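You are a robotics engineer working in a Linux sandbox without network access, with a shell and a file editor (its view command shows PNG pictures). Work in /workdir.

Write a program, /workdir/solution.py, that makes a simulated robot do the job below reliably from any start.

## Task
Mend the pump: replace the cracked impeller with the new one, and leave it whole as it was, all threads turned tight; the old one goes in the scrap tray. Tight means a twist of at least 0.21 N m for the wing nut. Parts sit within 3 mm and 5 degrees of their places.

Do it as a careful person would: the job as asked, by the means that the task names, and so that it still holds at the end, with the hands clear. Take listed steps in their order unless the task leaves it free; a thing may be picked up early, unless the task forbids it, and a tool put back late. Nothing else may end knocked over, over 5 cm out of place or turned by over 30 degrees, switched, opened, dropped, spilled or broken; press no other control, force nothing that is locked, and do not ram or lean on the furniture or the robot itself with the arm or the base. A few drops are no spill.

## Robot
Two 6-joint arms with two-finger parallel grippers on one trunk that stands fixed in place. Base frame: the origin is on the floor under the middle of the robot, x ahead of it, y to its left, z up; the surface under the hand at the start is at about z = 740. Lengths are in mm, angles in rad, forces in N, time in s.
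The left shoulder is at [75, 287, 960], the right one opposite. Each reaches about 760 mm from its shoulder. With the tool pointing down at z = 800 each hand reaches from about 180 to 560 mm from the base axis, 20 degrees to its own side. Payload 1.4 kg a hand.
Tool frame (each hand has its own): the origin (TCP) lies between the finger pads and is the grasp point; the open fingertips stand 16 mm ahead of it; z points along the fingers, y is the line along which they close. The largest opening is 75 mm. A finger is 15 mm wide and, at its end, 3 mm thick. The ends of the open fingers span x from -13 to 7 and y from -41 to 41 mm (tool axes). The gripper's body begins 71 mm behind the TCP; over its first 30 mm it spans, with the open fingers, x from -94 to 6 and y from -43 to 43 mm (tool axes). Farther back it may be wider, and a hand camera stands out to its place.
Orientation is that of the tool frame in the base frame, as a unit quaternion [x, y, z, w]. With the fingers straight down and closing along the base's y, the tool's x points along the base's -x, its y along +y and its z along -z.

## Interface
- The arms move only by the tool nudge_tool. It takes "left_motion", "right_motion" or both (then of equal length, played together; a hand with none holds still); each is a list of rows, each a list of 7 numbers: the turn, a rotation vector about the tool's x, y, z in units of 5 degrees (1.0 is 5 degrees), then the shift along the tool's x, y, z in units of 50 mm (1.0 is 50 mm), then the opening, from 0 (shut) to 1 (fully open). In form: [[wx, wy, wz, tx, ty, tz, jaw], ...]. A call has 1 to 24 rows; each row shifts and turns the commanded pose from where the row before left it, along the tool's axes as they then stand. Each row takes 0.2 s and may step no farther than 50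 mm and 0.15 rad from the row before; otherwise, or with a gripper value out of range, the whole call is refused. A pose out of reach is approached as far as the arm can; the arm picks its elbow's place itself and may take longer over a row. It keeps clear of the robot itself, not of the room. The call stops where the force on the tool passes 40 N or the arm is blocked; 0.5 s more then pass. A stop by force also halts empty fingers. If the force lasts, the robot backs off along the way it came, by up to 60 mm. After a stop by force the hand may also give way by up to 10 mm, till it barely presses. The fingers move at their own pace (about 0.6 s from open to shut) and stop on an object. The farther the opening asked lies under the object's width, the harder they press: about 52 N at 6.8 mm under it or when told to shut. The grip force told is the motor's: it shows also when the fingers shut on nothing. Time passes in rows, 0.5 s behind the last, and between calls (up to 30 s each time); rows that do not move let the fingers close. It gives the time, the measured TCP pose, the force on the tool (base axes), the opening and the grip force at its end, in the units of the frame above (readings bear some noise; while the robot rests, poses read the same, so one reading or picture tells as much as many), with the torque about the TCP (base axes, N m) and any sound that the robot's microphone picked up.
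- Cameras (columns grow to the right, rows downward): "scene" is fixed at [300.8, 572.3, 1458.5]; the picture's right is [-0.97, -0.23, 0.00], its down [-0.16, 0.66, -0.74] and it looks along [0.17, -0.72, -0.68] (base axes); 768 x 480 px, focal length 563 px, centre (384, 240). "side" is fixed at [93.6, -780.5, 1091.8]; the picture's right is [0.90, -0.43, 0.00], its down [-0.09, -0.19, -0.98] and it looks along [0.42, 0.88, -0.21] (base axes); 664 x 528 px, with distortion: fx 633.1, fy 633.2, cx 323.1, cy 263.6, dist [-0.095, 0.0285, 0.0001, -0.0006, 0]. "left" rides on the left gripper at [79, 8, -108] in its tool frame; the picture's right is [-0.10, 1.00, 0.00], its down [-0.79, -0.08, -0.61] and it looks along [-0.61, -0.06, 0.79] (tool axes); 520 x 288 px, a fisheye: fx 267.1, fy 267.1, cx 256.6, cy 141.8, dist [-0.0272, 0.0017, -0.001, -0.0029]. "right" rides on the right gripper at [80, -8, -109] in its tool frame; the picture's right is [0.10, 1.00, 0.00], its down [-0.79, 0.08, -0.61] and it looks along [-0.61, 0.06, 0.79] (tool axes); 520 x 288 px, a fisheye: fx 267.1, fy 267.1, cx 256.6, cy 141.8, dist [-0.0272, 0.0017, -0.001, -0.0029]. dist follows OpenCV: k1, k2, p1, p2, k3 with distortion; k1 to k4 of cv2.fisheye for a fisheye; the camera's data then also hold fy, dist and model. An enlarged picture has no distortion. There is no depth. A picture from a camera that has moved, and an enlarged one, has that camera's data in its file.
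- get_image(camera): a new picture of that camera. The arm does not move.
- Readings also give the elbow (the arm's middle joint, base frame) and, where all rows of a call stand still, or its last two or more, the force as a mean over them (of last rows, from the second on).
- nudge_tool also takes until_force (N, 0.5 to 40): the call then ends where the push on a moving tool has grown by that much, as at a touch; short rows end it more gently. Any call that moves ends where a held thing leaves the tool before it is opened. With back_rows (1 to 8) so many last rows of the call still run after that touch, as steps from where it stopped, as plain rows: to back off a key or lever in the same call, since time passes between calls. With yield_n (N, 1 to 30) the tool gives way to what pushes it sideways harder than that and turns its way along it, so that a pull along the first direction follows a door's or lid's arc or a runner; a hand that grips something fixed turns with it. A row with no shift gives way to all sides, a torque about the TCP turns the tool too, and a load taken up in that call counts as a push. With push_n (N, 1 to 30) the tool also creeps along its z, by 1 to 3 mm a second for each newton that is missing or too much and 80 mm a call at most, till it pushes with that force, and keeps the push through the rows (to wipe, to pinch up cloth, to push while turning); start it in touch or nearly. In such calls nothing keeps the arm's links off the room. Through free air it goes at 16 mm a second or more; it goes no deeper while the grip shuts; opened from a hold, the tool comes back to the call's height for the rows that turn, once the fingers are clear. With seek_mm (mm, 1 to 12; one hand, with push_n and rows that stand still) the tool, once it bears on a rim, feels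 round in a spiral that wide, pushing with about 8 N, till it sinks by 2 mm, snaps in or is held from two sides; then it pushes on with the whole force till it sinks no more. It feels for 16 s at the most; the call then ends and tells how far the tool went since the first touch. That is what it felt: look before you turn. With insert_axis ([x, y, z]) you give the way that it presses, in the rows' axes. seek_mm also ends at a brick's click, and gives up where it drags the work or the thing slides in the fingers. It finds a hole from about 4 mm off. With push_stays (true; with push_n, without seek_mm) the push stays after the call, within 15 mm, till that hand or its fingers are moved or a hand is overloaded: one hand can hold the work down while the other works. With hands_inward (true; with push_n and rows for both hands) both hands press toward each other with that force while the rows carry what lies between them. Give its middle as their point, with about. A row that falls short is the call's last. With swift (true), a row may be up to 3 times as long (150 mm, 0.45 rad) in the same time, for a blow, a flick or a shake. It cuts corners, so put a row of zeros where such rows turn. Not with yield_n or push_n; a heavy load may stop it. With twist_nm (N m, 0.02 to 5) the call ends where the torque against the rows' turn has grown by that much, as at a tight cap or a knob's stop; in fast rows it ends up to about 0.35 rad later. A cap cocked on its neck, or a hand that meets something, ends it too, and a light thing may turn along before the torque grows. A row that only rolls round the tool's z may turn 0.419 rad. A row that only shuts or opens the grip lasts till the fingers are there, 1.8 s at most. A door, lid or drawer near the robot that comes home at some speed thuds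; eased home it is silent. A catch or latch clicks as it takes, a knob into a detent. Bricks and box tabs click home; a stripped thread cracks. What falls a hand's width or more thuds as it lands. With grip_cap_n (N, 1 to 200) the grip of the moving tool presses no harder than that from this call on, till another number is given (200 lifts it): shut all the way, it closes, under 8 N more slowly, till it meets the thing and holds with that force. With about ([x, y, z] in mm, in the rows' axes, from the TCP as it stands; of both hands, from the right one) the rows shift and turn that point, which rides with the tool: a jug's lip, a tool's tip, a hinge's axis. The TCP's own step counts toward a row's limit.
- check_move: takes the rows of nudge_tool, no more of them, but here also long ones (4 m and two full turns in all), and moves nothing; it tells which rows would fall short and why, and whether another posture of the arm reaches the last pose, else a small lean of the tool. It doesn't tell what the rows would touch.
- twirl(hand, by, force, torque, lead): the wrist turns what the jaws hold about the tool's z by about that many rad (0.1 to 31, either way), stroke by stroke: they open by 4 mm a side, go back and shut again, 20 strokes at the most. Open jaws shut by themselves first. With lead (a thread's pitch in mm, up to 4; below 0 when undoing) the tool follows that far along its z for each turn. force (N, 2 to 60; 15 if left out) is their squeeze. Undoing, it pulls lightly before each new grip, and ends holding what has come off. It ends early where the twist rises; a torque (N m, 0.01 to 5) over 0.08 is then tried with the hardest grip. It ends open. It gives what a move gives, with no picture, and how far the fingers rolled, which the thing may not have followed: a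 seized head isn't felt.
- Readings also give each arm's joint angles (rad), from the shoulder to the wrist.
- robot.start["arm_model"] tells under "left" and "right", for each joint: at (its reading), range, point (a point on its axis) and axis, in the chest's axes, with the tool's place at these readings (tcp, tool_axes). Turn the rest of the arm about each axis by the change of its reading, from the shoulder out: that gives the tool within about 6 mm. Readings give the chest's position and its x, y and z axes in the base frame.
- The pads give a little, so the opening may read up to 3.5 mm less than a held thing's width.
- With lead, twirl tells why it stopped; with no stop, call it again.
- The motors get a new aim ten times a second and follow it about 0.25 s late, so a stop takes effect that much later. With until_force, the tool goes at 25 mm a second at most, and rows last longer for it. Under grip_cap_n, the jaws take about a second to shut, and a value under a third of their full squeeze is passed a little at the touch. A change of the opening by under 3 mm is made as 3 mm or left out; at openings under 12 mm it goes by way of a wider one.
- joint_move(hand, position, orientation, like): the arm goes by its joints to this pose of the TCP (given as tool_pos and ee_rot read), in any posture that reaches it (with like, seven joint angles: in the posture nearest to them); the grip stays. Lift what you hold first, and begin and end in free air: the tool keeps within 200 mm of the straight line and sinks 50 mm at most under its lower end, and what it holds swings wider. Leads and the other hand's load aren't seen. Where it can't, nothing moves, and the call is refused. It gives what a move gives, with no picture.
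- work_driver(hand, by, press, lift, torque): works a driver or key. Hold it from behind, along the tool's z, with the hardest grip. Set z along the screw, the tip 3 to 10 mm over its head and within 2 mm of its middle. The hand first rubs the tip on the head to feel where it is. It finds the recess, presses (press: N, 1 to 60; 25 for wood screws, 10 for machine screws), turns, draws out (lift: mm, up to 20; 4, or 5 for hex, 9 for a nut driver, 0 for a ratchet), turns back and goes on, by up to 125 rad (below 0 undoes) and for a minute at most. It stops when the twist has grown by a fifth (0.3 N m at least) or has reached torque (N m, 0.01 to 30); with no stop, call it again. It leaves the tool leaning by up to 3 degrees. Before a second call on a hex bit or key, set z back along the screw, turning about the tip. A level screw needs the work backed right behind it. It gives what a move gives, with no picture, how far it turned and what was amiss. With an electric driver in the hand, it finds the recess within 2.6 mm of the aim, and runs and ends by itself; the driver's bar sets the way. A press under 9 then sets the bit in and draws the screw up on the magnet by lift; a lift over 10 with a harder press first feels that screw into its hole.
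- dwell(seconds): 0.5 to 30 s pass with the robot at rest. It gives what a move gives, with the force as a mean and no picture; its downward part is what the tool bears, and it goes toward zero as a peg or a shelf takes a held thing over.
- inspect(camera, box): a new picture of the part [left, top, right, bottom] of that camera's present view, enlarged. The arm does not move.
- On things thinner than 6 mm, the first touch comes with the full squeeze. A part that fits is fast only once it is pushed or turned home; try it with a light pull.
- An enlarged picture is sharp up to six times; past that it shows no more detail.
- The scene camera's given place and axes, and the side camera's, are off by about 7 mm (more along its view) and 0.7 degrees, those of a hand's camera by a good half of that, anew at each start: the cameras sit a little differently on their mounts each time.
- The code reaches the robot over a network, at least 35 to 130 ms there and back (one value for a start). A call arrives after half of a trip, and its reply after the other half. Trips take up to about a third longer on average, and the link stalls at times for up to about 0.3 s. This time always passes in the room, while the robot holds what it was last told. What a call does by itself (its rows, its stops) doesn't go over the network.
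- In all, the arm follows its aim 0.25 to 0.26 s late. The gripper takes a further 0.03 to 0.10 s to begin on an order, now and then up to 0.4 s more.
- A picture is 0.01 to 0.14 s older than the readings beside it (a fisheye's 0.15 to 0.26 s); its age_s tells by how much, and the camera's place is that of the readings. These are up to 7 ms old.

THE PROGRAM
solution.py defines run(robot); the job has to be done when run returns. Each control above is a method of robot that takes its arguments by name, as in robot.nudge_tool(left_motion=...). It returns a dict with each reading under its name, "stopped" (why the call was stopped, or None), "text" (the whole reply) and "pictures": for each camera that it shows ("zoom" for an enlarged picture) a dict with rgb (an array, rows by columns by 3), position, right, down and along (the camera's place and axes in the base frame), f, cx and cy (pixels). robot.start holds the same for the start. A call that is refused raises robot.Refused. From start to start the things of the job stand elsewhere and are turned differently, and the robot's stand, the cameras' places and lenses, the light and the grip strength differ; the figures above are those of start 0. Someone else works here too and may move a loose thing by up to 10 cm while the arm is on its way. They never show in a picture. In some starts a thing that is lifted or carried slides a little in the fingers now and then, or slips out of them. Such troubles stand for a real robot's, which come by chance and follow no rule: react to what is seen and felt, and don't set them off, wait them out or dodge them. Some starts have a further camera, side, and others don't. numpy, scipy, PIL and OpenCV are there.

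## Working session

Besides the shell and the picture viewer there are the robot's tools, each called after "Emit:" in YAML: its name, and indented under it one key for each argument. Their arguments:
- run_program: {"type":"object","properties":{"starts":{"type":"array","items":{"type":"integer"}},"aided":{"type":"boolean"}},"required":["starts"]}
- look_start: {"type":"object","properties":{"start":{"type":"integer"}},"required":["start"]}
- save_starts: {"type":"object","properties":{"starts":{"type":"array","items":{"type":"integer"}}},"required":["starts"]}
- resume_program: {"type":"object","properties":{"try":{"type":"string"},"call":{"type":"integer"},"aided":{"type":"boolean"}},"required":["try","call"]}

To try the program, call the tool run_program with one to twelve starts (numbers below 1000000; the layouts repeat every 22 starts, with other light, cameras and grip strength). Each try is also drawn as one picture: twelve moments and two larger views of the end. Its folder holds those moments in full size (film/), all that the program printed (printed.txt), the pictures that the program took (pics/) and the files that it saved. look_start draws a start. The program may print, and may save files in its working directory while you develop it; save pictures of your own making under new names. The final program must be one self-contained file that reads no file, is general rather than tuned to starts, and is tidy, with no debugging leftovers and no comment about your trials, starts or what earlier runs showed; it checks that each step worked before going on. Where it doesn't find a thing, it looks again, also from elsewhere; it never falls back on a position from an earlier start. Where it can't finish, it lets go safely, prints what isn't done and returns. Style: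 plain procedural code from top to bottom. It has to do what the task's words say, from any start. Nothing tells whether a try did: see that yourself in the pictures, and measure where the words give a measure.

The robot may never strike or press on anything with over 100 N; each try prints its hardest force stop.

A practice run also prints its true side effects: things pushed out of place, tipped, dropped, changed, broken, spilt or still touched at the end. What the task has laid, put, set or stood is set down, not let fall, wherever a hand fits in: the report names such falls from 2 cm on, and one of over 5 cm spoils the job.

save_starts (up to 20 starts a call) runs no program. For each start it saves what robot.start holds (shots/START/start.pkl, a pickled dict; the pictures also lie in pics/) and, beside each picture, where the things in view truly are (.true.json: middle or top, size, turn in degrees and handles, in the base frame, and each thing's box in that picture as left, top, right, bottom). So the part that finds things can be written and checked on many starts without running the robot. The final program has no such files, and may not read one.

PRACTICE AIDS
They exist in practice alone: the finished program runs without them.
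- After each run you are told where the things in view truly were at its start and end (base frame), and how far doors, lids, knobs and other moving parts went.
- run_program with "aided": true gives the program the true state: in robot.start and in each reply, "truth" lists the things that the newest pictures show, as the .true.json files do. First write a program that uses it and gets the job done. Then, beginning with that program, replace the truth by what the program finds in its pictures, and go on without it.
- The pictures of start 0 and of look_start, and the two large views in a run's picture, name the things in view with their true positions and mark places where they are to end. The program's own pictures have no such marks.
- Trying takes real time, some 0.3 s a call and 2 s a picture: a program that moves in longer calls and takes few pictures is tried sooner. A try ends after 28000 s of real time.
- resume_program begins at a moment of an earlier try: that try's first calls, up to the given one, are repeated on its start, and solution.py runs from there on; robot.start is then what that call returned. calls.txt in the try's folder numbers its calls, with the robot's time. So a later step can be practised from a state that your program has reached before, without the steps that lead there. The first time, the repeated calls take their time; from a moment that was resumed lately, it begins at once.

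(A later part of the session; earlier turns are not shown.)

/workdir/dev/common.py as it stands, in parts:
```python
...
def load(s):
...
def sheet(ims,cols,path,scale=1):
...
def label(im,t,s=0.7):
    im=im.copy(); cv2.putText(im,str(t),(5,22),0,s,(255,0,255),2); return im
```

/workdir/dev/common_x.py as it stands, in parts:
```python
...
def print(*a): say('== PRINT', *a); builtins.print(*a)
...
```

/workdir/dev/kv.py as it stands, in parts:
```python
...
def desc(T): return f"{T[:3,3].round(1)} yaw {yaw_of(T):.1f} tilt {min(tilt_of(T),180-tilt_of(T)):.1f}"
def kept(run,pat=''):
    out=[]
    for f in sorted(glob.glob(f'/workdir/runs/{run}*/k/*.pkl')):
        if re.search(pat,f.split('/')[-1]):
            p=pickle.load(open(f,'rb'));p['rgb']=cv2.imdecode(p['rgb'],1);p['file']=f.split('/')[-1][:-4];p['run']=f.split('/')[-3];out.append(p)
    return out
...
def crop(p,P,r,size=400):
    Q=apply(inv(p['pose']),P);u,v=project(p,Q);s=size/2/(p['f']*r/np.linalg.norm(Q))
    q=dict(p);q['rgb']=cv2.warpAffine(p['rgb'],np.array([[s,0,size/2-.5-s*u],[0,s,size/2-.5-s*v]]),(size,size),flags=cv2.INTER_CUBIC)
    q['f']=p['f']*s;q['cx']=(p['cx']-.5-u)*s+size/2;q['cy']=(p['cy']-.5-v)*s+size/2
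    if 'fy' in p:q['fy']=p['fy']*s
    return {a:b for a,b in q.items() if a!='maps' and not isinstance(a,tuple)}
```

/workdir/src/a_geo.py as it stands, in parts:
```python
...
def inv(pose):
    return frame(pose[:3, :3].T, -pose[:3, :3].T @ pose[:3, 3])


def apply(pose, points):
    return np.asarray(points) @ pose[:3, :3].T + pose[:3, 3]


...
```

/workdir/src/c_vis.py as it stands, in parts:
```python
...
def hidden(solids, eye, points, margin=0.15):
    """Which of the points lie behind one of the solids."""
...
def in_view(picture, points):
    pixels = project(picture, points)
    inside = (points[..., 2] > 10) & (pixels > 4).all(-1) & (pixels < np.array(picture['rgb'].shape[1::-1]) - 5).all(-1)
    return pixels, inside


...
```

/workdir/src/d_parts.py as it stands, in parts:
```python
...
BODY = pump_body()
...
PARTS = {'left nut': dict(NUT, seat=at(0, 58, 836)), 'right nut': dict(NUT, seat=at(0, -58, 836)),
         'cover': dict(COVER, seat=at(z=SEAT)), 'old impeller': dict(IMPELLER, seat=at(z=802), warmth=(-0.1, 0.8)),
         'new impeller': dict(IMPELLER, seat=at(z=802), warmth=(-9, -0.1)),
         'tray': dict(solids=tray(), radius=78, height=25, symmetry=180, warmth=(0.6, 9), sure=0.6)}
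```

```bash
cd /workdir; cat src/c_vis.py; cat dev/common_x.py dev/x_short.py dev/kv.py
```

```text
# ---------------------------------------------------------------- shapes and edges


def ring(radius, z, x=0, y=0, count=48, phase=0):
    angles = np.arange(count) * 2 * np.pi / count + phase
    return np.c_[x + radius * np.cos(angles), y + radius * np.sin(angles), np.full(count, z)]


def box(half_x, half_y, low, high, x=0, y=0):
    return np.array([[x + a * half_x, y + b * half_y, z] for a in (-1, 1) for b in (-1, 1) for z in (low, high)], float)


def solid(*corners, outlined=True, creased=True, filled=True):
    """The convex body round these corners. Its outline and its creases may show; if it is filled, it hides things and is in their way."""
    points = np.vstack(corners).astype(float)
    hull = ConvexHull(points)
    planes = hull.equations
    edges = np.array([(face[k - 1], face[k - 2], i, other[k]) for i, (face, other) in enumerate(zip(hull.simplices, hull.neighbors))
                      for k in range(3) if other[k] > i and planes[i, :3] @ planes[other[k], :3] < 1 - 1e-7])
    return dict(starts=points[edges[:, 0]], ends=points[edges[:, 1]], near=planes[edges[:, 2]], far=planes[edges[:, 3]],
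                planes=np.unique(planes.round(6), axis=0), middle=points.mean(0),
                radius=np.linalg.norm(points - points.mean(0), axis=1).max(), outlined=outlined, creased=creased, filled=filled)


def placed(solids, pose):
    back = np.linalg.inv(pose)
    return [dict(body, **{key: apply(pose, body[key]) for key in ('starts', 'ends', 'middle')},
                 **{key: body[key] @ back for key in ('near', 'far', 'planes')}) for body in solids]


def edge_points(solids, count):
    return np.vstack([np.linspace(body['starts'], body['ends'], count).reshape(-1, 3) for body in solids])


def hidden(solids, eye, points, margin=0.15):
    """Which of the points lie behind one of the solids."""
    behind = np.zeros(len(points), bool)
    rays = (points - eye) / np.linalg.norm(points - eye, axis=1)[:, None]
    for body in solids:
        way = body['middle'] - eye
        which = np.flatnonzero(~behind & (way @ way - (rays @ way) ** 2 < body['radius'] ** 2))
        if body['filled'] and len(which):
            planes = body['planes']
            a = planes[:, :3] @ eye + planes[:, 3] + margin
            b = points[which] @ planes[:, :3].T + planes[:, 3] + margin
            crossing = a / np.where(a == b, 1e-9, a - b)
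            enters = np.where((a > 0) & (b <= 0), crossing, 0).max(1)
            leaves = np.where((a <= 0) & (b > 0), crossing, 1).min(1)
            behind[which] = (enters < leaves) & ~((a > 0) & (b > 0)).any(1)
    return behind


def outline(solids, eye, spacing):
    """Points on the visible outlines and creases, spacing rad apart, and the edges' directions."""
    points, directions = [], []
    for body in solids:
        if body['outlined']:
            near, far = (body[key][:, :3] @ eye + body[key][:, 3] > 0 for key in ('near', 'far'))
            sharp = body['creased'] & ((body['near'][:, :3] * body['far'][:, :3]).sum(1) < 0.8)
            shown = (near != far) | (near & far & sharp)
            starts, spans = body['starts'][shown], (body['ends'] - body['starts'])[shown]
            rays = starts + spans / 2 - eye
            lengths = np.linalg.norm(np.cross(spans, rays), axis=1) / (rays ** 2).sum(1) / spacing
            sums = np.r_[0, np.cumsum(lengths)]
            marks = np.arange(0.5, sums[-1])
            edge = np.searchsorted(sums, marks) - 1
            points.append(starts[edge] + spans[edge] * ((marks - sums[edge]) / lengths[edge])[:, None])
            directions.append(spans[edge] / np.linalg.norm(spans[edge], axis=1)[:, None])
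    points, directions = np.vstack(points), np.vstack(directions)
    free = ~hidden(solids, eye, points)
    return points[free], directions[free]


def project(picture, points):
    """Pixels of points given in the camera's frame."""
    radius = np.maximum(np.hypot(points[..., 0], points[..., 1]), 1e-9)
    if picture.get('model') == 'fisheye':
        angle = np.arctan2(radius, points[..., 2])
        scale = angle * np.polyval([*picture['dist'][::-1], 1], np.minimum(angle ** 2, 2)) / radius
    else:
        scale = 1 / np.maximum(points[..., 2], 1e-3)
    return np.stack([picture['cx'] - 0.5 + picture['f'] * points[..., 0] * scale,
                     picture['cy'] - 0.5 + picture.get('fy', picture['f']) * points[..., 1] * scale], -1)


def rays_of(picture, pixels):
    """Unit rays through pixels, in the camera's frame."""
    flat = (np.asarray(pixels, float) + 0.5 - [picture['cx'], picture['cy']]) / [picture['f'], picture.get('fy', picture['f'])]
    radius = np.maximum(np.linalg.norm(flat, axis=-1, keepdims=True), 1e-9)
    angle = np.arctan(radius)
    if picture.get('model') == 'fisheye':
        for _ in range(6):
            angle = radius / np.polyval([*picture['dist'][::-1], 1], angle ** 2)
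    return np.concatenate([flat / radius * np.sin(angle), np.cos(angle)], -1)


def in_view(picture, points):
    pixels = project(picture, points)
    inside = (points[..., 2] > 10) & (pixels > 4).all(-1) & (pixels < np.array(picture['rgb'].shape[1::-1]) - 5).all(-1)
    return pixels, inside


def slopes(picture, blur):
    """Gradients of brightness and of two colour contrasts along the columns and the rows."""
    if ('slopes', blur) not in picture:
        red, green, blue = np.sqrt(cv2.GaussianBlur(picture['rgb'].astype(np.float32), (0, 0), blur) + 8).transpose(2, 0, 1)
        layers = np.dstack([(red + green + blue) / 3, (red - blue) * 1.2, red + blue - 2 * green])
        picture['slopes', blur] = cv2.Sobel(layers, -1, 1, 0, scale=1 / 8), cv2.Sobel(layers, -1, 0, 1, scale=1 / 8)
    return picture['slopes', blur]


def contrast(picture):
    return np.sqrt(sum((layer ** 2).sum(2) for layer in slopes(picture, 1.0)))


def warmth(picture, pixels):
    """How much redder than blue a picture is at these pixels, as a logarithm."""
    red, _, blue = np.log(cv2.GaussianBlur(picture['rgb'].astype(np.float32), (0, 0), 1.5) + 10).transpose(2, 0, 1)
    return ndimage.map_coordinates(red - blue, [pixels[..., 1], pixels[..., 0]], order=1)


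def model_edges(picture, solids, pose, others, spacing):
    """Edge points of solids at pose that the picture can show: points, pixels and normals."""
    camera = picture['pose']
    points, directions = outline(solids, apply(inv(pose), camera[:3, 3]), spacing / picture['f'])
    points, directions = apply(pose, points), directions @ pose[:3, :3].T
    pixels, inside = in_view(picture, apply(inv(camera), points))
    inside[inside] = ~hidden(others, camera[:3, 3], points[inside])
    points, directions, pixels = points[inside], directions[inside], pixels[inside]
    along = project(picture, apply(inv(camera), points + 0.1 * directions)) - pixels
    return points, pixels, along[:, ::-1] * [1, -1] / np.maximum(np.linalg.norm(along, axis=1), 1e-9)[:, None]


def nearest_edges(picture, pixels, normals, reach, brighter=False):
    """Distance along each normal to the likeliest edge, and how clear that edge is (0 to 1)."""
    steps = np.arange(-reach, reach + 0.01, 0.5)
    columns, rows = (pixels.T[:, :, None] + normals.T[:, :, None] * steps).astype(np.float32)
    dx, dy = (cv2.remap(layer, columns, rows, cv2.INTER_CUBIC) for layer in slopes(picture, picture['blur']))
    nx, ny = normals.T[:, :, None, None]
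    across, along = dx * nx + dy * ny, dx * ny - dy * nx
    if brighter:
        strength = clear = np.maximum(across[..., 0], 0)
        score = strength[:, 1:-1]
    else:
        strength = np.sqrt((across ** 2).sum(2))
        clear = np.sqrt(np.maximum(strength ** 2 - 4 * (along ** 2).sum(2), 0))
        score = (clear / (clear + 0.3) * np.exp(-0.5 * (steps / (0.6 * reach)) ** 2))[:, 1:-1]
    peak = (strength[:, 1:-1] > strength[:, :-2]) & (strength[:, 1:-1] >= strength[:, 2:])
    i, j = np.arange(len(pixels)), (score * peak).argmax(1)
    before, top, after = strength[i, j], strength[i, j + 1], strength[i, j + 2]
    distance = steps[j + 1] + 0.5 * np.clip(0.5 * (before - after) / np.minimum(before - 2 * top + after, -1e-6), -0.5, 0.5)
    return distance, np.clip((clear[i, j + 1] * peak[i, j] - 0.06) / 0.25, 0, 1)


def edge_rates(picture, points, pixels, normals, origin):
    """Pixels that each edge point moves along its normal for a step of the body about origin."""
    back = inv(picture['pose'])
    rates = np.stack([((project(picture, apply(back, points + 0.01 * axis)) - pixels) * normals).sum(1) / 0.01 for axis in np.eye(3)], 1)
    return np.c_[rates, np.cross(points - origin, rates)]


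def robust_step(rates, distances, weights, reach, stiffness, drift):
    step = np.zeros(6)
    for i in range(8):
        trust = weights / (1 + ((distances - rates @ step) / max(0.5 * reach * 0.75 ** i, 0.6)) ** 2) ** 2 / 6
        information = rates.T @ (rates * trust[:, None]) + stiffness
        step = np.linalg.solve(information, rates.T @ (trust * distances) - stiffness @ drift)
    return step, information


def fit(pictures, solids, pose, spread, others=(), reaches=(8, 6, 4, 3, 3), expected=None):
    """Lay solids on the pictures' edges. spread: its columns are the steps by which pose may be off.
    Gives the pose, the share of edge points that were found, and the pose's covariance."""
    expected = pose if expected is None else expected
    stiffness = np.linalg.inv(spread @ spread.T)
    share, information = 0.0, stiffness
    for reach in reaches:
        found = []
        for picture in pictures:
            points, pixels, normals = model_edges(picture, solids, pose, [*others, *picture['hand']], 4)
            if len(points):
                found.append((edge_rates(picture, points, pixels, normals, pose[:3, 3]), *nearest_edges(picture, pixels, normals, reach)))
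        if sum(len(rates) for rates, _, _ in found) < 12:
            return pose, 0.0, np.linalg.inv(stiffness)
        rates, distances, weights = (np.concatenate(column) for column in zip(*found))
        step, information = robust_step(rates, distances, weights, reach, stiffness, offset(pose, expected))
        pose = bump(pose, step)
        share = (weights * (abs(distances - rates @ step) < 1.2)).mean()
    return pose, share, np.linalg.inv(information)


def edge_maps(picture):
    """For each of 12 directions, how near each pixel is to an edge with that normal."""
    if 'maps' not in picture:
        dx, dy = slopes(picture, 1.5)
        maps = []
        for angle in np.arange(12) * np.pi / 12:
            nx, ny = np.cos(angle), np.sin(angle)
            clear = np.sqrt(np.maximum(((dx * nx + dy * ny) ** 2 - 4 * (dx * ny - dy * nx) ** 2).sum(2), 0))
            maps.append(cv2.GaussianBlur((clear / (clear + 0.2)).astype(np.float32), (0, 0), 1.5))
        picture['maps'] = np.array(maps)
    return picture['maps']


def direction_of(normals):
    return np.round(np.arctan2(normals[:, 1], normals[:, 0]) / np.pi * 12).astype(int) % 12


def balance(normals):
    """Weights by which many edge points of one direction count for little more than a few."""
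    return np.bincount(direction_of(normals))[direction_of(normals)] ** -0.5


def known_edges(picture, solids):
    """For each of the 12 directions, the pixels next to an edge of the solids with about that normal."""
    _, pixels, normals = model_edges(picture, solids, np.eye(4), [], 1)
    columns, rows = pixels.round().astype(int).T
    known = np.zeros((12, *picture['rgb'].shape[:2]), bool)
    known[direction_of(normals), rows, columns] = True
    return ndimage.maximum_filter(known, (3, 5, 5), mode=('wrap', 'nearest', 'nearest'))


def sketch(picture, others, scale):
    """An enlarged picture at a coarser scale. Its edge maps leave out what the others account for, and rate clutter low."""
    small = dict(rgb=cv2.resize(picture['rgb'], None, fx=scale, fy=scale, interpolation=cv2.INTER_AREA), blur=0.8,
                 pose=picture['pose'], hand=picture['hand'], **{key: picture[key] * scale for key in ('f', 'cx', 'cy')})
    dx, dy = slopes(picture, 1.5)
    layer = (dx ** 2 + dy ** 2).argmax(2)[..., None]
    dx, dy = (np.take_along_axis(slope, layer, 2)[..., 0] for slope in (dx, dy))
    rows, columns = np.nonzero(cv2.Canny(np.int16(1000 * dx), np.int16(1000 * dy), 70, 140, L2gradient=True))
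    direction = direction_of(np.c_[dx[rows, columns], dy[rows, columns]])
    strange = ~known_edges(picture, others)[direction, rows, columns]
    blank = np.ones((12, *small['rgb'].shape[:2]), np.uint8)
    rows, columns = (np.minimum((pixels + 0.5) * scale, size - 1).astype(int) for pixels, size in zip((rows, columns), blank.shape[1:]))
    for aside in (-1, 0, 1):
        blank[(direction[strange] + aside) % 12, rows[strange], columns[strange]] = 0
    maps = np.exp(-0.5 * (np.array([cv2.distanceTransform(plane, cv2.DIST_L2, 3) for plane in blank]).clip(0, 20) / 2) ** 2)
    return dict(small, maps=maps - ndimage.gaussian_filter(maps, (0, 7, 7)))


def scores(picture, edges, origin, steps):
    """How well each edge point lies on the picture's edges after each of the steps about origin."""
    points, _, normals = edges
    moved = (points - origin) @ Rotation.from_rotvec(steps[:, 3:]).as_matrix().transpose(0, 2, 1) + origin + steps[:, None, :3]
    pixels, inside = in_view(picture, apply(inv(picture['pose']), moved))
    pixels = np.round(pixels * inside[..., None]).astype(int)
    return edge_maps(picture)[direction_of(normals), pixels[..., 1], pixels[..., 0]] * inside


def hunt(picture, solids, pose, spread, others=(), count=2500):
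    """Random search for a pose near enough for fit to take over."""
    edges = model_edges(picture, solids, pose, [*others, *picture['hand']], 7)
    if len(edges[0]) < 12:
        return pose
    edges = [column[::len(column) // 250 + 1] for column in edges]
    chance = np.random.default_rng(0)
    steps = np.r_[np.zeros((1, 6)), chance.normal(size=(count, 6)) @ spread.T]
    for i in range(7):
        best = steps[np.argsort(-scores(picture, edges, pose[:3, 3], steps).mean(1))[:30]]
        steps = np.r_[best, np.repeat(best, 20, 0) + chance.normal(size=(600, 6)) @ spread.T * 0.3 * 0.7 ** i]
    return bump(pose, best[0])

def tr(*n): say([(t[0], t[1], t[2].get('yaw'), t[2].get('tilt'), t[2].get('foot_top_z')) for t in truths(*n)])
def spied(name, after, before=None):
    inner = globals()[name]
    def outer(*a, **k):
        if before: before(*a, **k)
        try: r = inner(*a, **k)
        except Trouble as e:
            if not getattr(e, 'told', 0): e.told = 1; say('!!', name, e); [state(h) for h in HANDS if h in [x for x in a if isinstance(x, str)]]
            raise
        after(r, *a, **k); return r
    globals()[name] = outer
def true_of(name, pose):
    if not DEV.get('last'): return ''
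    key = {'ld': 'cracked', 'ew': 'new', 'ov': 'cover', 'ef': 'nut', 'ig': 'nut', 'ra': 'tray'}[name[1:3]]
    for t in DEV['last']:
        if t['name'] == 'pump body' and 'centre' in t: DEV['pump'] = np.array(t['centre']) * [1, 1, 0]
    o = DEV.get('pump', np.zeros(3))
    c = [(np.array(t[1]) - o, t[2].get('yaw'), t[2].get('tilt'), t[2].get('foot_top_z')) for t in truths(key) if t[1]]
    return ('true', min(c, key=lambda x: np.hypot(*(x[0] - pose[:3, 3])[:2]))) if c else ''
def _fit(r, pictures, solids, pose, *a, **k): DEV['fit'] = r
spied('fit', _fit)
spied('snap', lambda r, h, w=None: DEV.setdefault('snaps', []).append((DEV['n'], r)))
def flush_snaps():
    n = DEV['n']
    for DEV['n'], p in DEV.pop('snaps', []): keep(p, 'z' if p.get('model') != 'fisheye' else 'w')
    DEV['n'] = n
spied('bearings', lambda r, ps, doubt, *a: (say('bearings', r, doubt, DEV['fit'][1], deg(offset(DEV['fit'][0], at(z=SEAT)))), flush_snaps()))
def _match(r, p, s, pose, *a): DEV.setdefault('m', []).append((round(float(r[1]), 2), desc(r[0]), deg(offset(r[0], pose)).round(1)))
def _best(*a, end=''): m = DEV.pop('m', None) or [(0,)]; say(*a, len(m), *max(m, key=lambda x: x[0]), end)
spied('match', _match); spied('spot', lambda r, h, n, *a: _best('spot', n, r, end=true_of(n, PLACE[n])))
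spied('examine', lambda r, h: _best('examine', r, ARM[h]['squash'], ARM[h]['gap'], end=true_of(ARM[h]['holds'], held_pose(h))))
spied('recognise', lambda r, p, part, poses, *a: (say('recognise r', part['radius'], poses[0][:2, 3].round(), r[1], desc(r[0])), flush_snaps()))
spied('plausible', lambda r, p, n, pose: say('plausible', n, r, np.median(warmth(p, project(p, apply(inv(p['pose']) @ pose, [b['middle'] for b in PARTS[n]['solids'] if b['filled']]))))))
def _anyhow(r, p, part, point, *a):
    r = sorted(r, key=lambda f: -f[0]); say('anyhow', point.round(), *[(round(float(m), 1), desc(q)) for m, q in r[:1]]); flush_snaps()
spied('recognise_anyhow', _anyhow)
spied('comb', lambda r, p, n, last: say('== comb', n, n in PLACE and desc(PLACE[n]), n in PLACE and true_of(n, PLACE[n])))
spied('rescue_way', lambda r, n: say('== rescue', n, r and r[0], r and desc(r[1]), r and desc(PLACE[n] @ r[1])))
spied('carry_to', lambda r, h, pose, *a: say('carry err', offset(held_pose(h), pose)[:3].round(1), 'trim', ARM[h]['trim'][:3].round(1)))
spied('bear_to', lambda r, h, poses, press=0: say('bear', press, desc(held_pose(h)), 'F', ARM[h]['force'].round(), ARM[h]['gap']))
spied('miss_of', lambda r, *a: say('miss', r))
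spied('pinch', lambda r, h, n: state(h, 'pinch ' + n) if 'nut' not in n or not on_pump(n) else 0)
spied('stroke', lambda r, h, n, y, e, *a: say('stroke', round(y), round(e), 'read', desc(tool_pose(h)), 'Tz', ARM[h]['torque'][2], 'F', ARM[h]['force'].round(), ARM[h]['gap'], ARM[h]['grip']))
spied('let_go', lambda r, h: state(h, 'let go'))
spied('travel', lambda r, h, goal, *a, **k: say('travel', h, desc(tool_pose(h)), 'err', offset(tool_pose(h), goal)[:3].round(1), ARM[h]['gap']))
spied('best_way', lambda r, n, *a: say('way', n, r and r[0], r and desc(r[1])))
spied('parking', lambda r, h, *a: say('parking', a, desc(r)))
spied('anchor', lambda r, p: say('anchor', desc(JOB['stand'])))
spied('enter', lambda r, h, *a: say('== entered', desc(held_pose(h))))
spied('calibrate', lambda r, h: say('mount', h, deg(offset(ARM[h]['mount'], ARM[h]['told_mount']))))
spied('survey', lambda r: (say('== survey', [(n, desc(PLACE[n]), true_of(n, PLACE[n])) for n in ('tray', 'new impeller') if n in PLACE]), cv2.imwrite(f"bare{DEV['n']}.png", JOB['bare'] * np.uint8(255)), checkpoint(f"s{DEV['n']}")))
for _n in ('move', 'play', 'reach_for', 'regrip', 'come_to_nut', 'do_up', 'unscrew', 'park', 'fetch', 'set_down', 'find', 'find_pump', 'look'): spied(_n, lambda *a, **k: 0)
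def _done(r, step, name): say('== done', step.__name__, name, 't', DEV['reply'].get('time')); checkpoint(f"{DEV['n']}")
spied('attempt', _done)
spied('free_hands', lambda r: 0, lambda: say('== free hands'))
def print(*a): say('== PRINT', *a); builtins.print(*a)
real_run = run
def run(robot):
    try: real_run(Spy(robot))
    except Exception:
        import traceback; say(traceback.format_exc()); raise
    finally: flush_snaps()
    say('== end', DEV['reply'].get('time'))
class Abort(Exception): pass
_fh = free_hands
def free_hands():
    DEV['mishaps'] = DEV.get('mishaps', 0) + 1
    if DEV['mishaps'] == 8: raise Abort()
    _fh()
_find = find
def find(name):
    try: _find(name)
    except Trouble as e:
        if 'nowhere' in str(e): say('== PRINT', e); raise Abort()
        raise
_run = run
def run(robot):
    try: _run(robot)
    except Abort: say('== aborted')
import glob,pickle,sys,re
for f in sorted(glob.glob('/workdir/src/[a-x]_*.py')): exec(open(f).read())
from common import sheet,label
np.set_printoptions(precision=2,suppress=True,linewidth=220)
def deg(x): return np.r_[x[:3],np.degrees(x[3:])]
def desc(T): return f"{T[:3,3].round(1)} yaw {yaw_of(T):.1f} tilt {min(tilt_of(T),180-tilt_of(T)):.1f}"
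def kept(run,pat=''):
    out=[]
    for f in sorted(glob.glob(f'/workdir/runs/{run}*/k/*.pkl')):
        if re.search(pat,f.split('/')[-1]):
            p=pickle.load(open(f,'rb'));p['rgb']=cv2.imdecode(p['rgb'],1);p['file']=f.split('/')[-1][:-4];p['run']=f.split('/')[-3];out.append(p)
    return out
def draw(p,items,scale=1,im=None,col=(0,255,0),gap=3):
    if im is None: im=cv2.resize(p['rgb'],None,fx=scale,fy=scale,interpolation=cv2.INTER_CUBIC)
    for solids,T in items:
        _,px,_=model_edges(p,solids,T,p.get('hand',[]),gap/scale)
        for u,v in np.round((px+.5)*scale-.5).astype(int): im[v,u]=col
    return im
def crop(p,P,r,size=400):
    Q=apply(inv(p['pose']),P);u,v=project(p,Q);s=size/2/(p['f']*r/np.linalg.norm(Q))
    q=dict(p);q['rgb']=cv2.warpAffine(p['rgb'],np.array([[s,0,size/2-.5-s*u],[0,s,size/2-.5-s*v]]),(size,size),flags=cv2.INTER_CUBIC)
    q['f']=p['f']*s;q['cx']=(p['cx']-.5-u)*s+size/2;q['cy']=(p['cy']-.5-v)*s+size/2
    if 'fy' in p:q['fy']=p['fy']*s
    return {a:b for a,b in q.items() if a!='maps' and not isinstance(a,tuple)}
```

```bash
cd /workdir; for s in 138 139 146; do echo ---- $s; grep -E '==|!!' runs/040_start$s/log.txt | cut -c1-200 | head -40; done; ls runs/040_start138 runs/040_start139 runs/040_start146; cat dev/harness.py
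```

```text
---- 138
#48|80s == survey [('tray', '[  68.9 -227.7  752. ] yaw -2.3 tilt 0.0', ('true', (array([  70., -230.,  764.]), -90.0, 0, [752.0, 777.0]))), ('new impeller', '[ 11.2 158.7 752. ] yaw 24.9 tilt 0.0', (
#165|402s == done take_off left nut t None
#274|672s == done take_off right nut t None
#288|700s !! parking there is no free place for the cover
#288|700s == PRINT Mishap: there is no free place for the cover.
#288|700s == free hands
#288|703s !! parking there is no free place for the cover
#288|703s == PRINT there is no free place for the cover
#297|755s == comb cover False False
#299|761s !! look the pump is not where it was
#299|761s == PRINT Mishap: the pump is not where it was.
#299|761s == free hands
#329|818s == survey [('tray', '[  68.9 -227.7  752. ] yaw -2.3 tilt 0.0', ('true', (array([  70., -230.,  764.]), -90.0, 0, [752.0, 777.0]))), ('new impeller', '[ 11.2 158.7 752. ] yaw 24.9 tilt 0.0',
#335|878s == comb cover False False
#337|884s !! look the pump is not where it was
#337|884s == PRINT Mishap: the pump is not where it was.
#337|884s == free hands
#369|959s !! find_pump the pump is nowhere to be seen
#369|959s == PRINT Mishap: the pump is nowhere to be seen.
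#369|959s == free hands
#398|1010s == survey [('tray', '[  68.9 -227.7  752. ] yaw -2.3 tilt 0.0', ('true', (array([  70., -230.,  764.]), -90.0, 0, [752.0, 777.0]))), ('new impeller', '[ 11.2 158.7 752. ] yaw 24.9 tilt 0.0'
#404|1053s == comb cover False False
#406|1059s !! look the pump is not where it was
#406|1059s == PRINT Mishap: the pump is not where it was.
#406|1059s == free hands
#438|1129s !! find_pump the pump is nowhere to be seen
#438|1129s == PRINT Mishap: the pump is nowhere to be seen.
#438|1129s !! attempt too many mishaps with the cover
#438|1129s == PRINT Stopped: too many mishaps with the cover. Not done: lift off the cover, put the old impeller in the tray, fit the new impeller, put the cover back, tighten the left nut, tighten th
#438|1129s == free hands
#440|1134s == end 718.5
---- 139
#49|81s == survey [('tray', '[  71.4 -231.3  752. ] yaw 0.4 tilt 0.0', ('true', (array([  70., -230.,  764.]), -90.0, 0, [752.0, 777.0]))), ('new impeller', '[ 42.8 251.6 752. ] yaw 26.6 tilt 0.0', ('
#154|368s == done take_off left nut t None
#260|629s == done take_off right nut t None
#274|653s !! parking there is no free place for the cover
#274|653s == PRINT Mishap: there is no free place for the cover.
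#274|653s == free hands
#274|653s !! parking there is no free place for the cover
#274|653s == PRINT there is no free place for the cover
#285|719s == comb cover [  1.    1.9 830.3] yaw 0.7 tilt 0.0 ('true', (array([  0.,   0., 843.]), -90.0, 0, [832.0, 855.0]))
#301|758s !! parking there is no free place for the cover
#301|758s == PRINT Mishap: there is no free place for the cover.
#301|758s == free hands
#301|758s !! parking there is no free place for the cover
#301|758s == PRINT there is no free place for the cover
#328|799s == survey [('tray', '[  71.4 -231.3  752. ] yaw 0.4 tilt 0.0', ('true', (array([  70., -230.,  764.]), -90.0, 0, [752.0, 777.0]))), ('new impeller', '[ 42.8 251.6 752. ] yaw 26.6 tilt 0.0', 
#335|868s == comb cover False False
#337|874s !! look the pump is not where it was
#337|874s == PRINT Mishap: the pump is not where it was.
#337|874s == free hands
#369|936s == survey [('tray', '[  71.4 -231.3  752. ] yaw 0.4 tilt 0.0', ('true', (array([  70., -230.,  764.]), -90.0, 0, [752.0, 777.0]))), ('new impeller', '[ 42.8 251.6 752. ] yaw 26.6 tilt 0.0', 
#376|995s == comb cover False False
#378|1001s !! look the pump is not where it was
#378|1001s == PRINT Mishap: the pump is not where it was.
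#378|1001s == free hands
#410|1060s == survey [('tray', '[  71.4 -231.3  752. ] yaw 0.4 tilt 0.0', ('true', (array([  70., -230.,  764.]), -90.0, 0, [752.0, 777.0]))), ('new impeller', '[ 42.8 251.6 752. ] yaw 26.6 tilt 0.0',
#416|1107s == comb cover [  0.    0.4 831.1] yaw 0.5 tilt 0.0 ('true', (array([ -1.,  -1., 843.]), -90.0, 0, [832.0, 855.0]))
#432|1146s !! parking there is no free place for the cover
#432|1146s == PRINT Mishap: there is no free place for the cover.
#432|1146s == free hands
#432|1147s !! parking there is no free place for the cover
#432|1147s == PRINT there is no free place for the cover
#459|1194s == survey [('tray', '[  71.4 -231.3  752. ] yaw 0.4 tilt 0.0', ('true', (array([  70., -230.,  764.]), -90.0, 0, [752.0, 777.0]))), ('new impeller', '[ 42.8 251.6 752. ] yaw 26.6 tilt 0.0',
#467|1256s == comb cover False False
#469|1262s !! look the pump is not where it was
#469|1262s == PRINT Mishap: the pump is not where it was.
#469|1262s !! attempt too many mishaps with the cover
#469|1262s == PRINT Stopped: too many mishaps with the cover. Not done: lift off the cover, put the old impeller in the tray, fit the new impeller, put the cover back, tighten the left nut, tighten th
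#469|1262s == free hands
#471|1265s == end 815.0
---- 146
#45|82s == survey [('tray', '[  71.9 -235.6  752. ] yaw -0.5 tilt 0.0', ('true', (array([  70., -230.,  764.]), -90.0, 0, [752.0, 777.0]))), ('new impeller', '[-13.6 194.8 752. ] yaw 33.9 tilt 0.0', (
#168|405s == done take_off left nut t None
#298|716s == done take_off right nut t None
#312|742s !! play the cover slipped out of the fingers
#312|742s == PRINT Mishap: the cover slipped out of the fingers.
#312|742s == free hands
#322|782s == comb cover False False
#324|788s !! look the pump is not where it was
#324|788s == PRINT Mishap: the pump is not where it was.
#324|788s == free hands
#350|838s == survey [('tray', '[  71.9 -235.6  752. ] yaw -0.5 tilt 0.0', ('true', (array([  70., -230.,  764.]), -90.0, 0, [752.0, 777.0]))), ('new impeller', '[-13.6 194.8 752. ] yaw 33.9 tilt 0.0',
#359|910s == comb cover False False
#361|918s !! look the pump is not where it was
#361|918s == PRINT Mishap: the pump is not where it was.
#361|918s == free hands
#386|963s == survey [('tray', '[  71.9 -235.6  752. ] yaw -0.5 tilt 0.0', ('true', (array([  70., -230.,  764.]), -90.0, 0, [752.0, 777.0]))), ('new impeller', '[-13.6 194.8 752. ] yaw 33.9 tilt 0.0',
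#395|1022s == comb cover False False
#397|1028s !! look the pump is not where it was
#397|1028s == PRINT Mishap: the pump is not where it was.
#397|1028s == free hands
#423|1071s == survey [('tray', '[  71.9 -235.6  752. ] yaw -0.5 tilt 0.0', ('true', (array([  70., -230.,  764.]), -90.0, 0, [752.0, 777.0]))), ('new impeller', '[-13.6 194.8 752. ] yaw 33.9 tilt 0.0'
#432|1137s == comb cover False False
#434|1142s !! look the pump is not where it was
#434|1142s == PRINT Mishap: the pump is not where it was.
#434|1142s == free hands
#460|1186s == survey [('tray', '[  71.9 -235.6  752. ] yaw -0.5 tilt 0.0', ('true', (array([  70., -230.,  764.]), -90.0, 0, [752.0, 777.0]))), ('new impeller', '[-13.6 194.8 752. ] yaw 33.9 tilt 0.0'
#469|1238s == comb cover False False
#471|1244s !! look the pump is not where it was
#471|1244s == PRINT Mishap: the pump is not where it was.
#471|1244s !! attempt too many mishaps with the cover
#471|1244s == PRINT Stopped: too many mishaps with the cover. Not done: lift off the cover, put the old impeller in the tray, fit the new impeller, put the cover back, tighten the left nut, tighten th
#471|1244s == free hands
#473|1247s == end 798.1
runs/040_start138:
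bare329.png
bare398.png
bare48.png
calls.txt
cp_165.pkl
cp_274.pkl
cp_s329.pkl
cp_s398.pkl
cp_s48.pkl
film
film.png
k
log.txt
pics
printed.txt
solution.py

runs/040_start139:
bare328.png
bare369.png
bare410.png
bare459.png
bare49.png
calls.txt
cp_154.pkl
cp_260.pkl
cp_s328.pkl
cp_s369.pkl
cp_s410.pkl
cp_s459.pkl
cp_s49.pkl
film
film.png
k
log.txt
pics
printed.txt
solution.py

runs/040_start146:
bare350.png
bare386.png
bare423.png
bare45.png
bare460.png
calls.txt
cp_168.pkl
cp_298.pkl
cp_s350.pkl
cp_s386.pkl
cp_s423.pkl
cp_s45.pkl
cp_s460.pkl
film
film.png
k
log.txt
pics
printed.txt
solution.py

# ======== dev harness
import pickle, os, sys, time, builtins
np.set_printoptions(precision=2, suppress=True, linewidth=220)
DEV = dict(n=0, log=[], out=None, truth={}, t0=time.time())
def say(*a):
    if DEV['out'] is None: DEV['out'] = open('log.txt', 'w')
    builtins.print(f"#{DEV['n']}|{time.time()-DEV['t0']:.0f}s", *[round(float(x), 2) if isinstance(x, (float, np.floating)) else x for x in a], file=DEV['out'], flush=True)
def deg(x): return np.r_[x[:3], np.degrees(x[3:])]
def desc(T):
    return f"{T[:3,3].round(1)} yaw {yaw_of(T):.1f} tilt {min(tilt_of(T),180-tilt_of(T)):.1f}"
def take_truth(r):
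    for t in r.get('truth') or []:
        if 'centre' in t or 'name' in t:
            key = t['name']
            DEV['truth'].setdefault(key, [])
    if r.get('truth'):
        DEV['last'] = r['truth']
class Spy:
    def __init__(self, robot):
        self.robot = robot; self.start = robot.start; self.Refused = robot.Refused; take_truth(robot.start)
    def __getattr__(self, name):
        def call(**k):
            r = getattr(self.robot, name)(**k); DEV['n'] += 1; DEV['reply'] = r; take_truth(r)
            if name not in ('get_image', 'inspect', 'check_move'):
                hs = [h for h in HANDS if h + '_motion' in k] or [k.get('hand', 'right')]; h = hs[0]
                extra = [l for l in r['text'].split('\n') if l and not l.startswith(('time:', 'left_', 'right_', 'chest', 'left joints', 'right joints', 'stops so far'))]
                if DEV.get('verbose') or extra:
                    say('  ', name, h, len(k.get(h + '_motion', [])), {a: b for a, b in k.items() if 'motion' not in a} or '', 't', r['time'], r[h + '_tool_pos'], 'F', r[h + '_contact_force'], 'T', r[h + '_wrist_torque'], 'gap', r[h + '_finger_gap'], r[h + '_grip_force'], [e[:150] for e in extra] or '')
            return r
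        return call
def keep(picture, tag=''):
    os.makedirs('k', exist_ok=True)
    p = {a: b for a, b in picture.items() if a != 'maps' and not isinstance(a, tuple)}
    p['rgb'] = cv2.imencode('.png', p['rgb'])[1]
    p.update(tag=tag, truth=DEV.get('last'), mount=ARM[p['of']]['mount'] if p.get('of') in ARM else None, place=dict(PLACE), stand=JOB['stand'], holds=ARM[p['of']]['holds'] if p.get('of') in ARM else None, grasp=ARM[p['of']].get('grasp') if p.get('of') in ARM else None)
    pickle.dump(p, open(f"k/{DEV['n']:04d}_{tag}.pkl", 'wb')); return picture
def checkpoint(name):
    st = dict(ARM=ARM, JOB={a: b for a, b in JOB.items() if a != 'robot'}, PLACE=PLACE, n=DEV['n'], start={a: b for a, b in JOB['robot'].start.items()})
    pickle.dump(st, open(f'cp_{name}.pkl', 'wb')); say('checkpoint', name)
def restore(robot, path):
    st = pickle.load(open('/workdir/runs/' + path, 'rb'))
    ARM.update(st['ARM']); JOB.update(st['JOB']); PLACE.update(st['PLACE']); DEV['n'] = st['n']
    for h in HANDS: ARM[h].setdefault('load', 0.0); ARM[h].setdefault('trim', np.zeros(6))
    spy = Spy(robot); spy.start = st['start']; JOB['robot'] = spy; return spy
def truths(*names):
    return [(t['name'], t.get('centre'), {a: b for a, b in t.items() if a not in ('name', 'centre', 'box', 'box_px')}) for t in DEV.get('last', []) if any(n in t['name'] for n in names)]
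def state(hand, tag=''):
    a = ARM[hand]; say(tag, desc(tool_pose(hand)), 'F', a['force'], 'T', a['torque'], 'gap', a['gap'], a['grip'])
```

```bash
cd /workdir/dev; cat common.py | head -40; cat > q1.py <<'E'
exec(open('kv.py').read())
ims=[]
for run,cp in (('040_start138','274'),('040_start139','260'),('040_start146','298')):
    st=pickle.load(open(f'../runs/{run}/cp_{cp}.pkl','rb'))
    b=np.dstack([st['JOB']['bare']*np.uint8(200)]*3).copy()
    for n,T in st['PLACE'].items():
        c=((T[:2,3]+450)/3).astype(int); cv2.circle(b,(int(c[1]),int(c[0])),int(PARTS[n]['radius']/3),(255,0,0),1)
        print(run,n,desc(T))
    ims.append(cv2.resize(b[::-1,::-1][60:240],None,fx=2,fy=2,interpolation=0))
cv2.imwrite('../v/a.png',np.vstack(ims)[...,::-1])
E
python3 q1.py
```

```text
import pickle,json,glob,numpy as np,cv2
def load(s):
    d=pickle.load(open(f'/workdir/shots/{s}/start.pkl','rb'))
    T={}
    for f in glob.glob(f'/workdir/shots/{s}/pics/*.true.json'):
        for t in json.load(open(f))['things']:
            if 'centre' in t:
                T.setdefault(t['name'],[])
                if not any(u['centre']==t['centre'] for u in T[t['name']]): T[t['name']].append(t)
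    return d,T
def sheet(ims,cols,path,scale=1):
    h=max(i.shape[0] for i in ims); w=max(i.shape[1] for i in ims)
    rows=(len(ims)+cols-1)//cols
    S=np.zeros((rows*h,cols*w,3),np.uint8)
    for k,i in enumerate(ims):
        if i.ndim==2: i=np.dstack([i]*3)
        S[k//cols*h:k//cols*h+i.shape[0],k%cols*w:k%cols*w+i.shape[1]]=i
    if scale!=1: S=cv2.resize(S,None,fx=scale,fy=scale,interpolation=cv2.INTER_AREA if scale<1 else cv2.INTER_CUBIC)
    cv2.imwrite(path,S[...,::-1])
def pics(run):
    return [e[1] for e in pickle.load(open(f'/workdir/runs/{run}/log.pkl','rb')) if e[0]=='pic']
def label(im,t,s=0.7):
    im=im.copy(); cv2.putText(im,str(t),(5,22),0,s,(255,0,255),2); return im
040_start138 cover [  0.   0. 832.] yaw -0.0 tilt 0.0
040_start138 old impeller [  0.   0. 802.] yaw -0.0 tilt 0.0
040_start138 tray [  68.9 -227.7  752. ] yaw -2.3 tilt 0.0
040_start138 new impeller [ 11.2 158.7 752. ] yaw 24.9 tilt 0.0
040_start138 left nut [-93.3 121.2 752.3] yaw 137.4 tilt 0.4
040_start138 right nut [ -90.3 -121.2  753.2] yaw 25.5 tilt 0.1
040_start139 cover [  0.   0. 832.] yaw -0.0 tilt 0.0
040_start139 old impeller [  0.   0. 802.] yaw -0.0 tilt 0.0
040_start139 tray [  71.4 -231.3  752. ] yaw 0.4 tilt 0.0
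040_start139 new impeller [ 42.8 251.6 752. ] yaw 26.6 tilt 0.0
040_start139 left nut [-119.6   15.1  752.5] yaw 44.3 tilt 0.1
040_start139 right nut [ -88.6 -122.2  752.4] yaw 21.4 tilt 0.3
040_start146 cover [  0.   0. 832.] yaw -0.0 tilt 0.0
040_start146 old impeller [  0.   0. 802.] yaw -0.0 tilt 0.0
040_start146 tray [  71.9 -235.6  752. ] yaw -0.5 tilt 0.0
040_start146 new impeller [-13.6 194.8 752. ] yaw 33.9 tilt 0.0
040_start146 left nut [-106.6   88.4  752.7] yaw 159.2 tilt 0.2
040_start146 right nut [-120.6  -45.4  753.1] yaw 141.6 tilt 0.0
```

View /workdir/v/a.png

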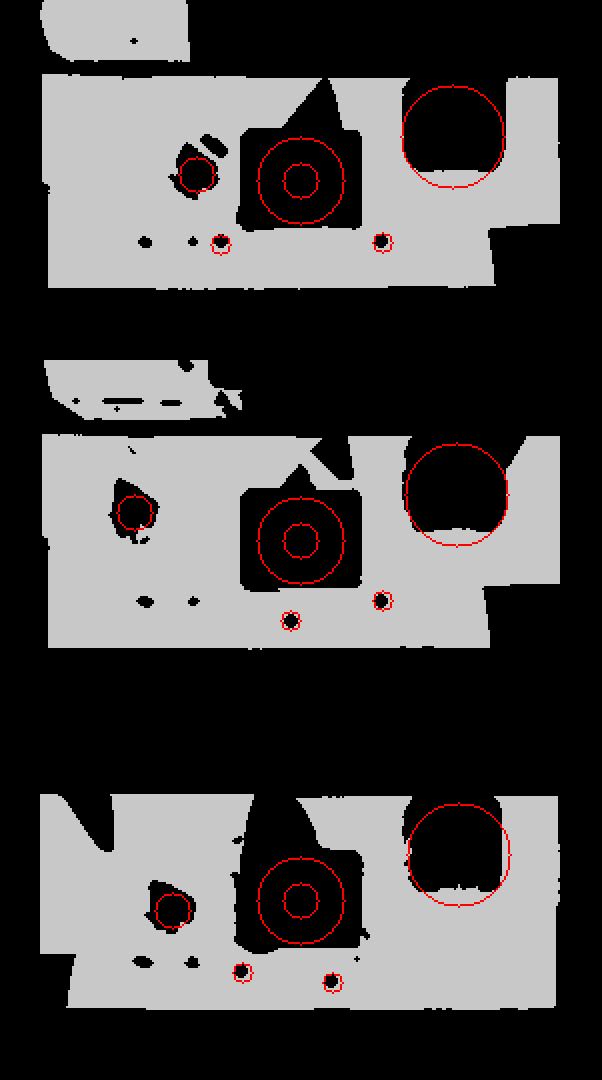

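```bash
cd /workdir/dev; cat > q2.py <<'E'
exec(open('kv.py').read())
ps=[p for p in kept('040_start138','^00[0-4].*w')]
sheet([label(p['rgb'],p['file']+p['of']) for p in ps],2,'../v/a.png')
print([p['file'] for p in ps])
E
python3 q2.py
```

```text
['0021_w', '0025_w', '0033_w', '0041_w', '0045_w', '0048_w']
```

View /workdir/v/a.png

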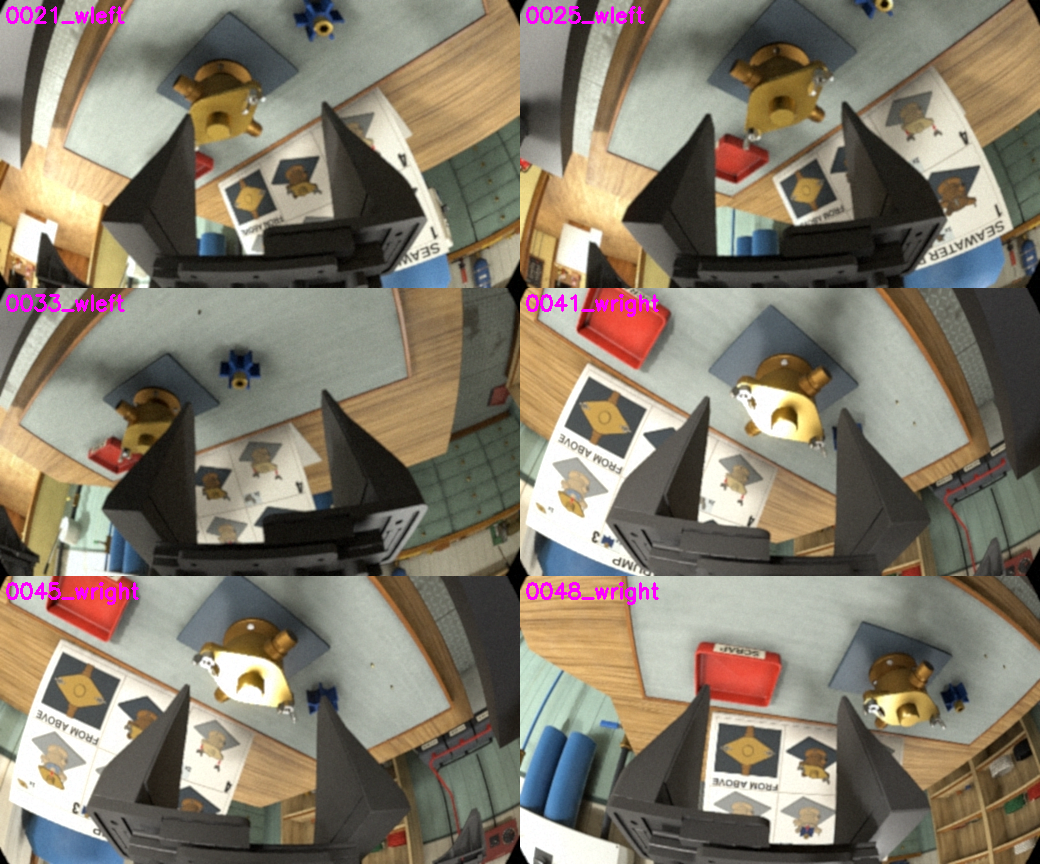

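```bash
cd /workdir/dev; cat > q3.py <<'E'
exec(open('kv.py').read())
from common import load
d,T=load(0)
for k,v in T.items(): print(k,[t['centre'] for t in v],[t.get('size') for t in v])
ims=[]
for run in ('040_start138','040_start139','040_start146','040_start140'):
  best=[]
  for p in kept(run,'w'):
    for P in ([-90,160,752],[-90,232,752]):
        px,ok=in_view(p,apply(inv(p['pose']),np.array([P])))
        if ok[0] and not hidden(p['hand']+BODY,p['pose'][:3,3],np.array([P],float))[0]: best.append((np.linalg.norm(p['pose'][:3,3]-P),P,p))
  best.sort(key=lambda b:b[0])
  for _,P,p in best[:3]: ims.append(label(crop(p,P,30,300)['rgb'],p['file']+str(P),0.5))
sheet(ims,3,'../v/a.png')
E
python3 q3.py
```

```text
new impeller [[436.0, 197.0, 774.0]] [[57.0, 50.0, 44.0]]
pump cover [[455.0, -50.0, 843.0]] [[136.0, 76.0, 23.0]]
wing nut [[455.0, 8.0, 846.0], [455.0, -108.0, 846.0]] [[32.0, 15.0, 21.0], [32.0, 15.0, 21.0]]
pump body [[455.0, -50.0, 801.0]] [[170.0, 134.0, 98.0]]
pump work board [[455.0, -50.0, 750.0]] [[800.0, 350.0, 20.0]]
scrap tray [[525.0, -280.0, 764.0]] [[120.0, 100.0, 25.0]]
```

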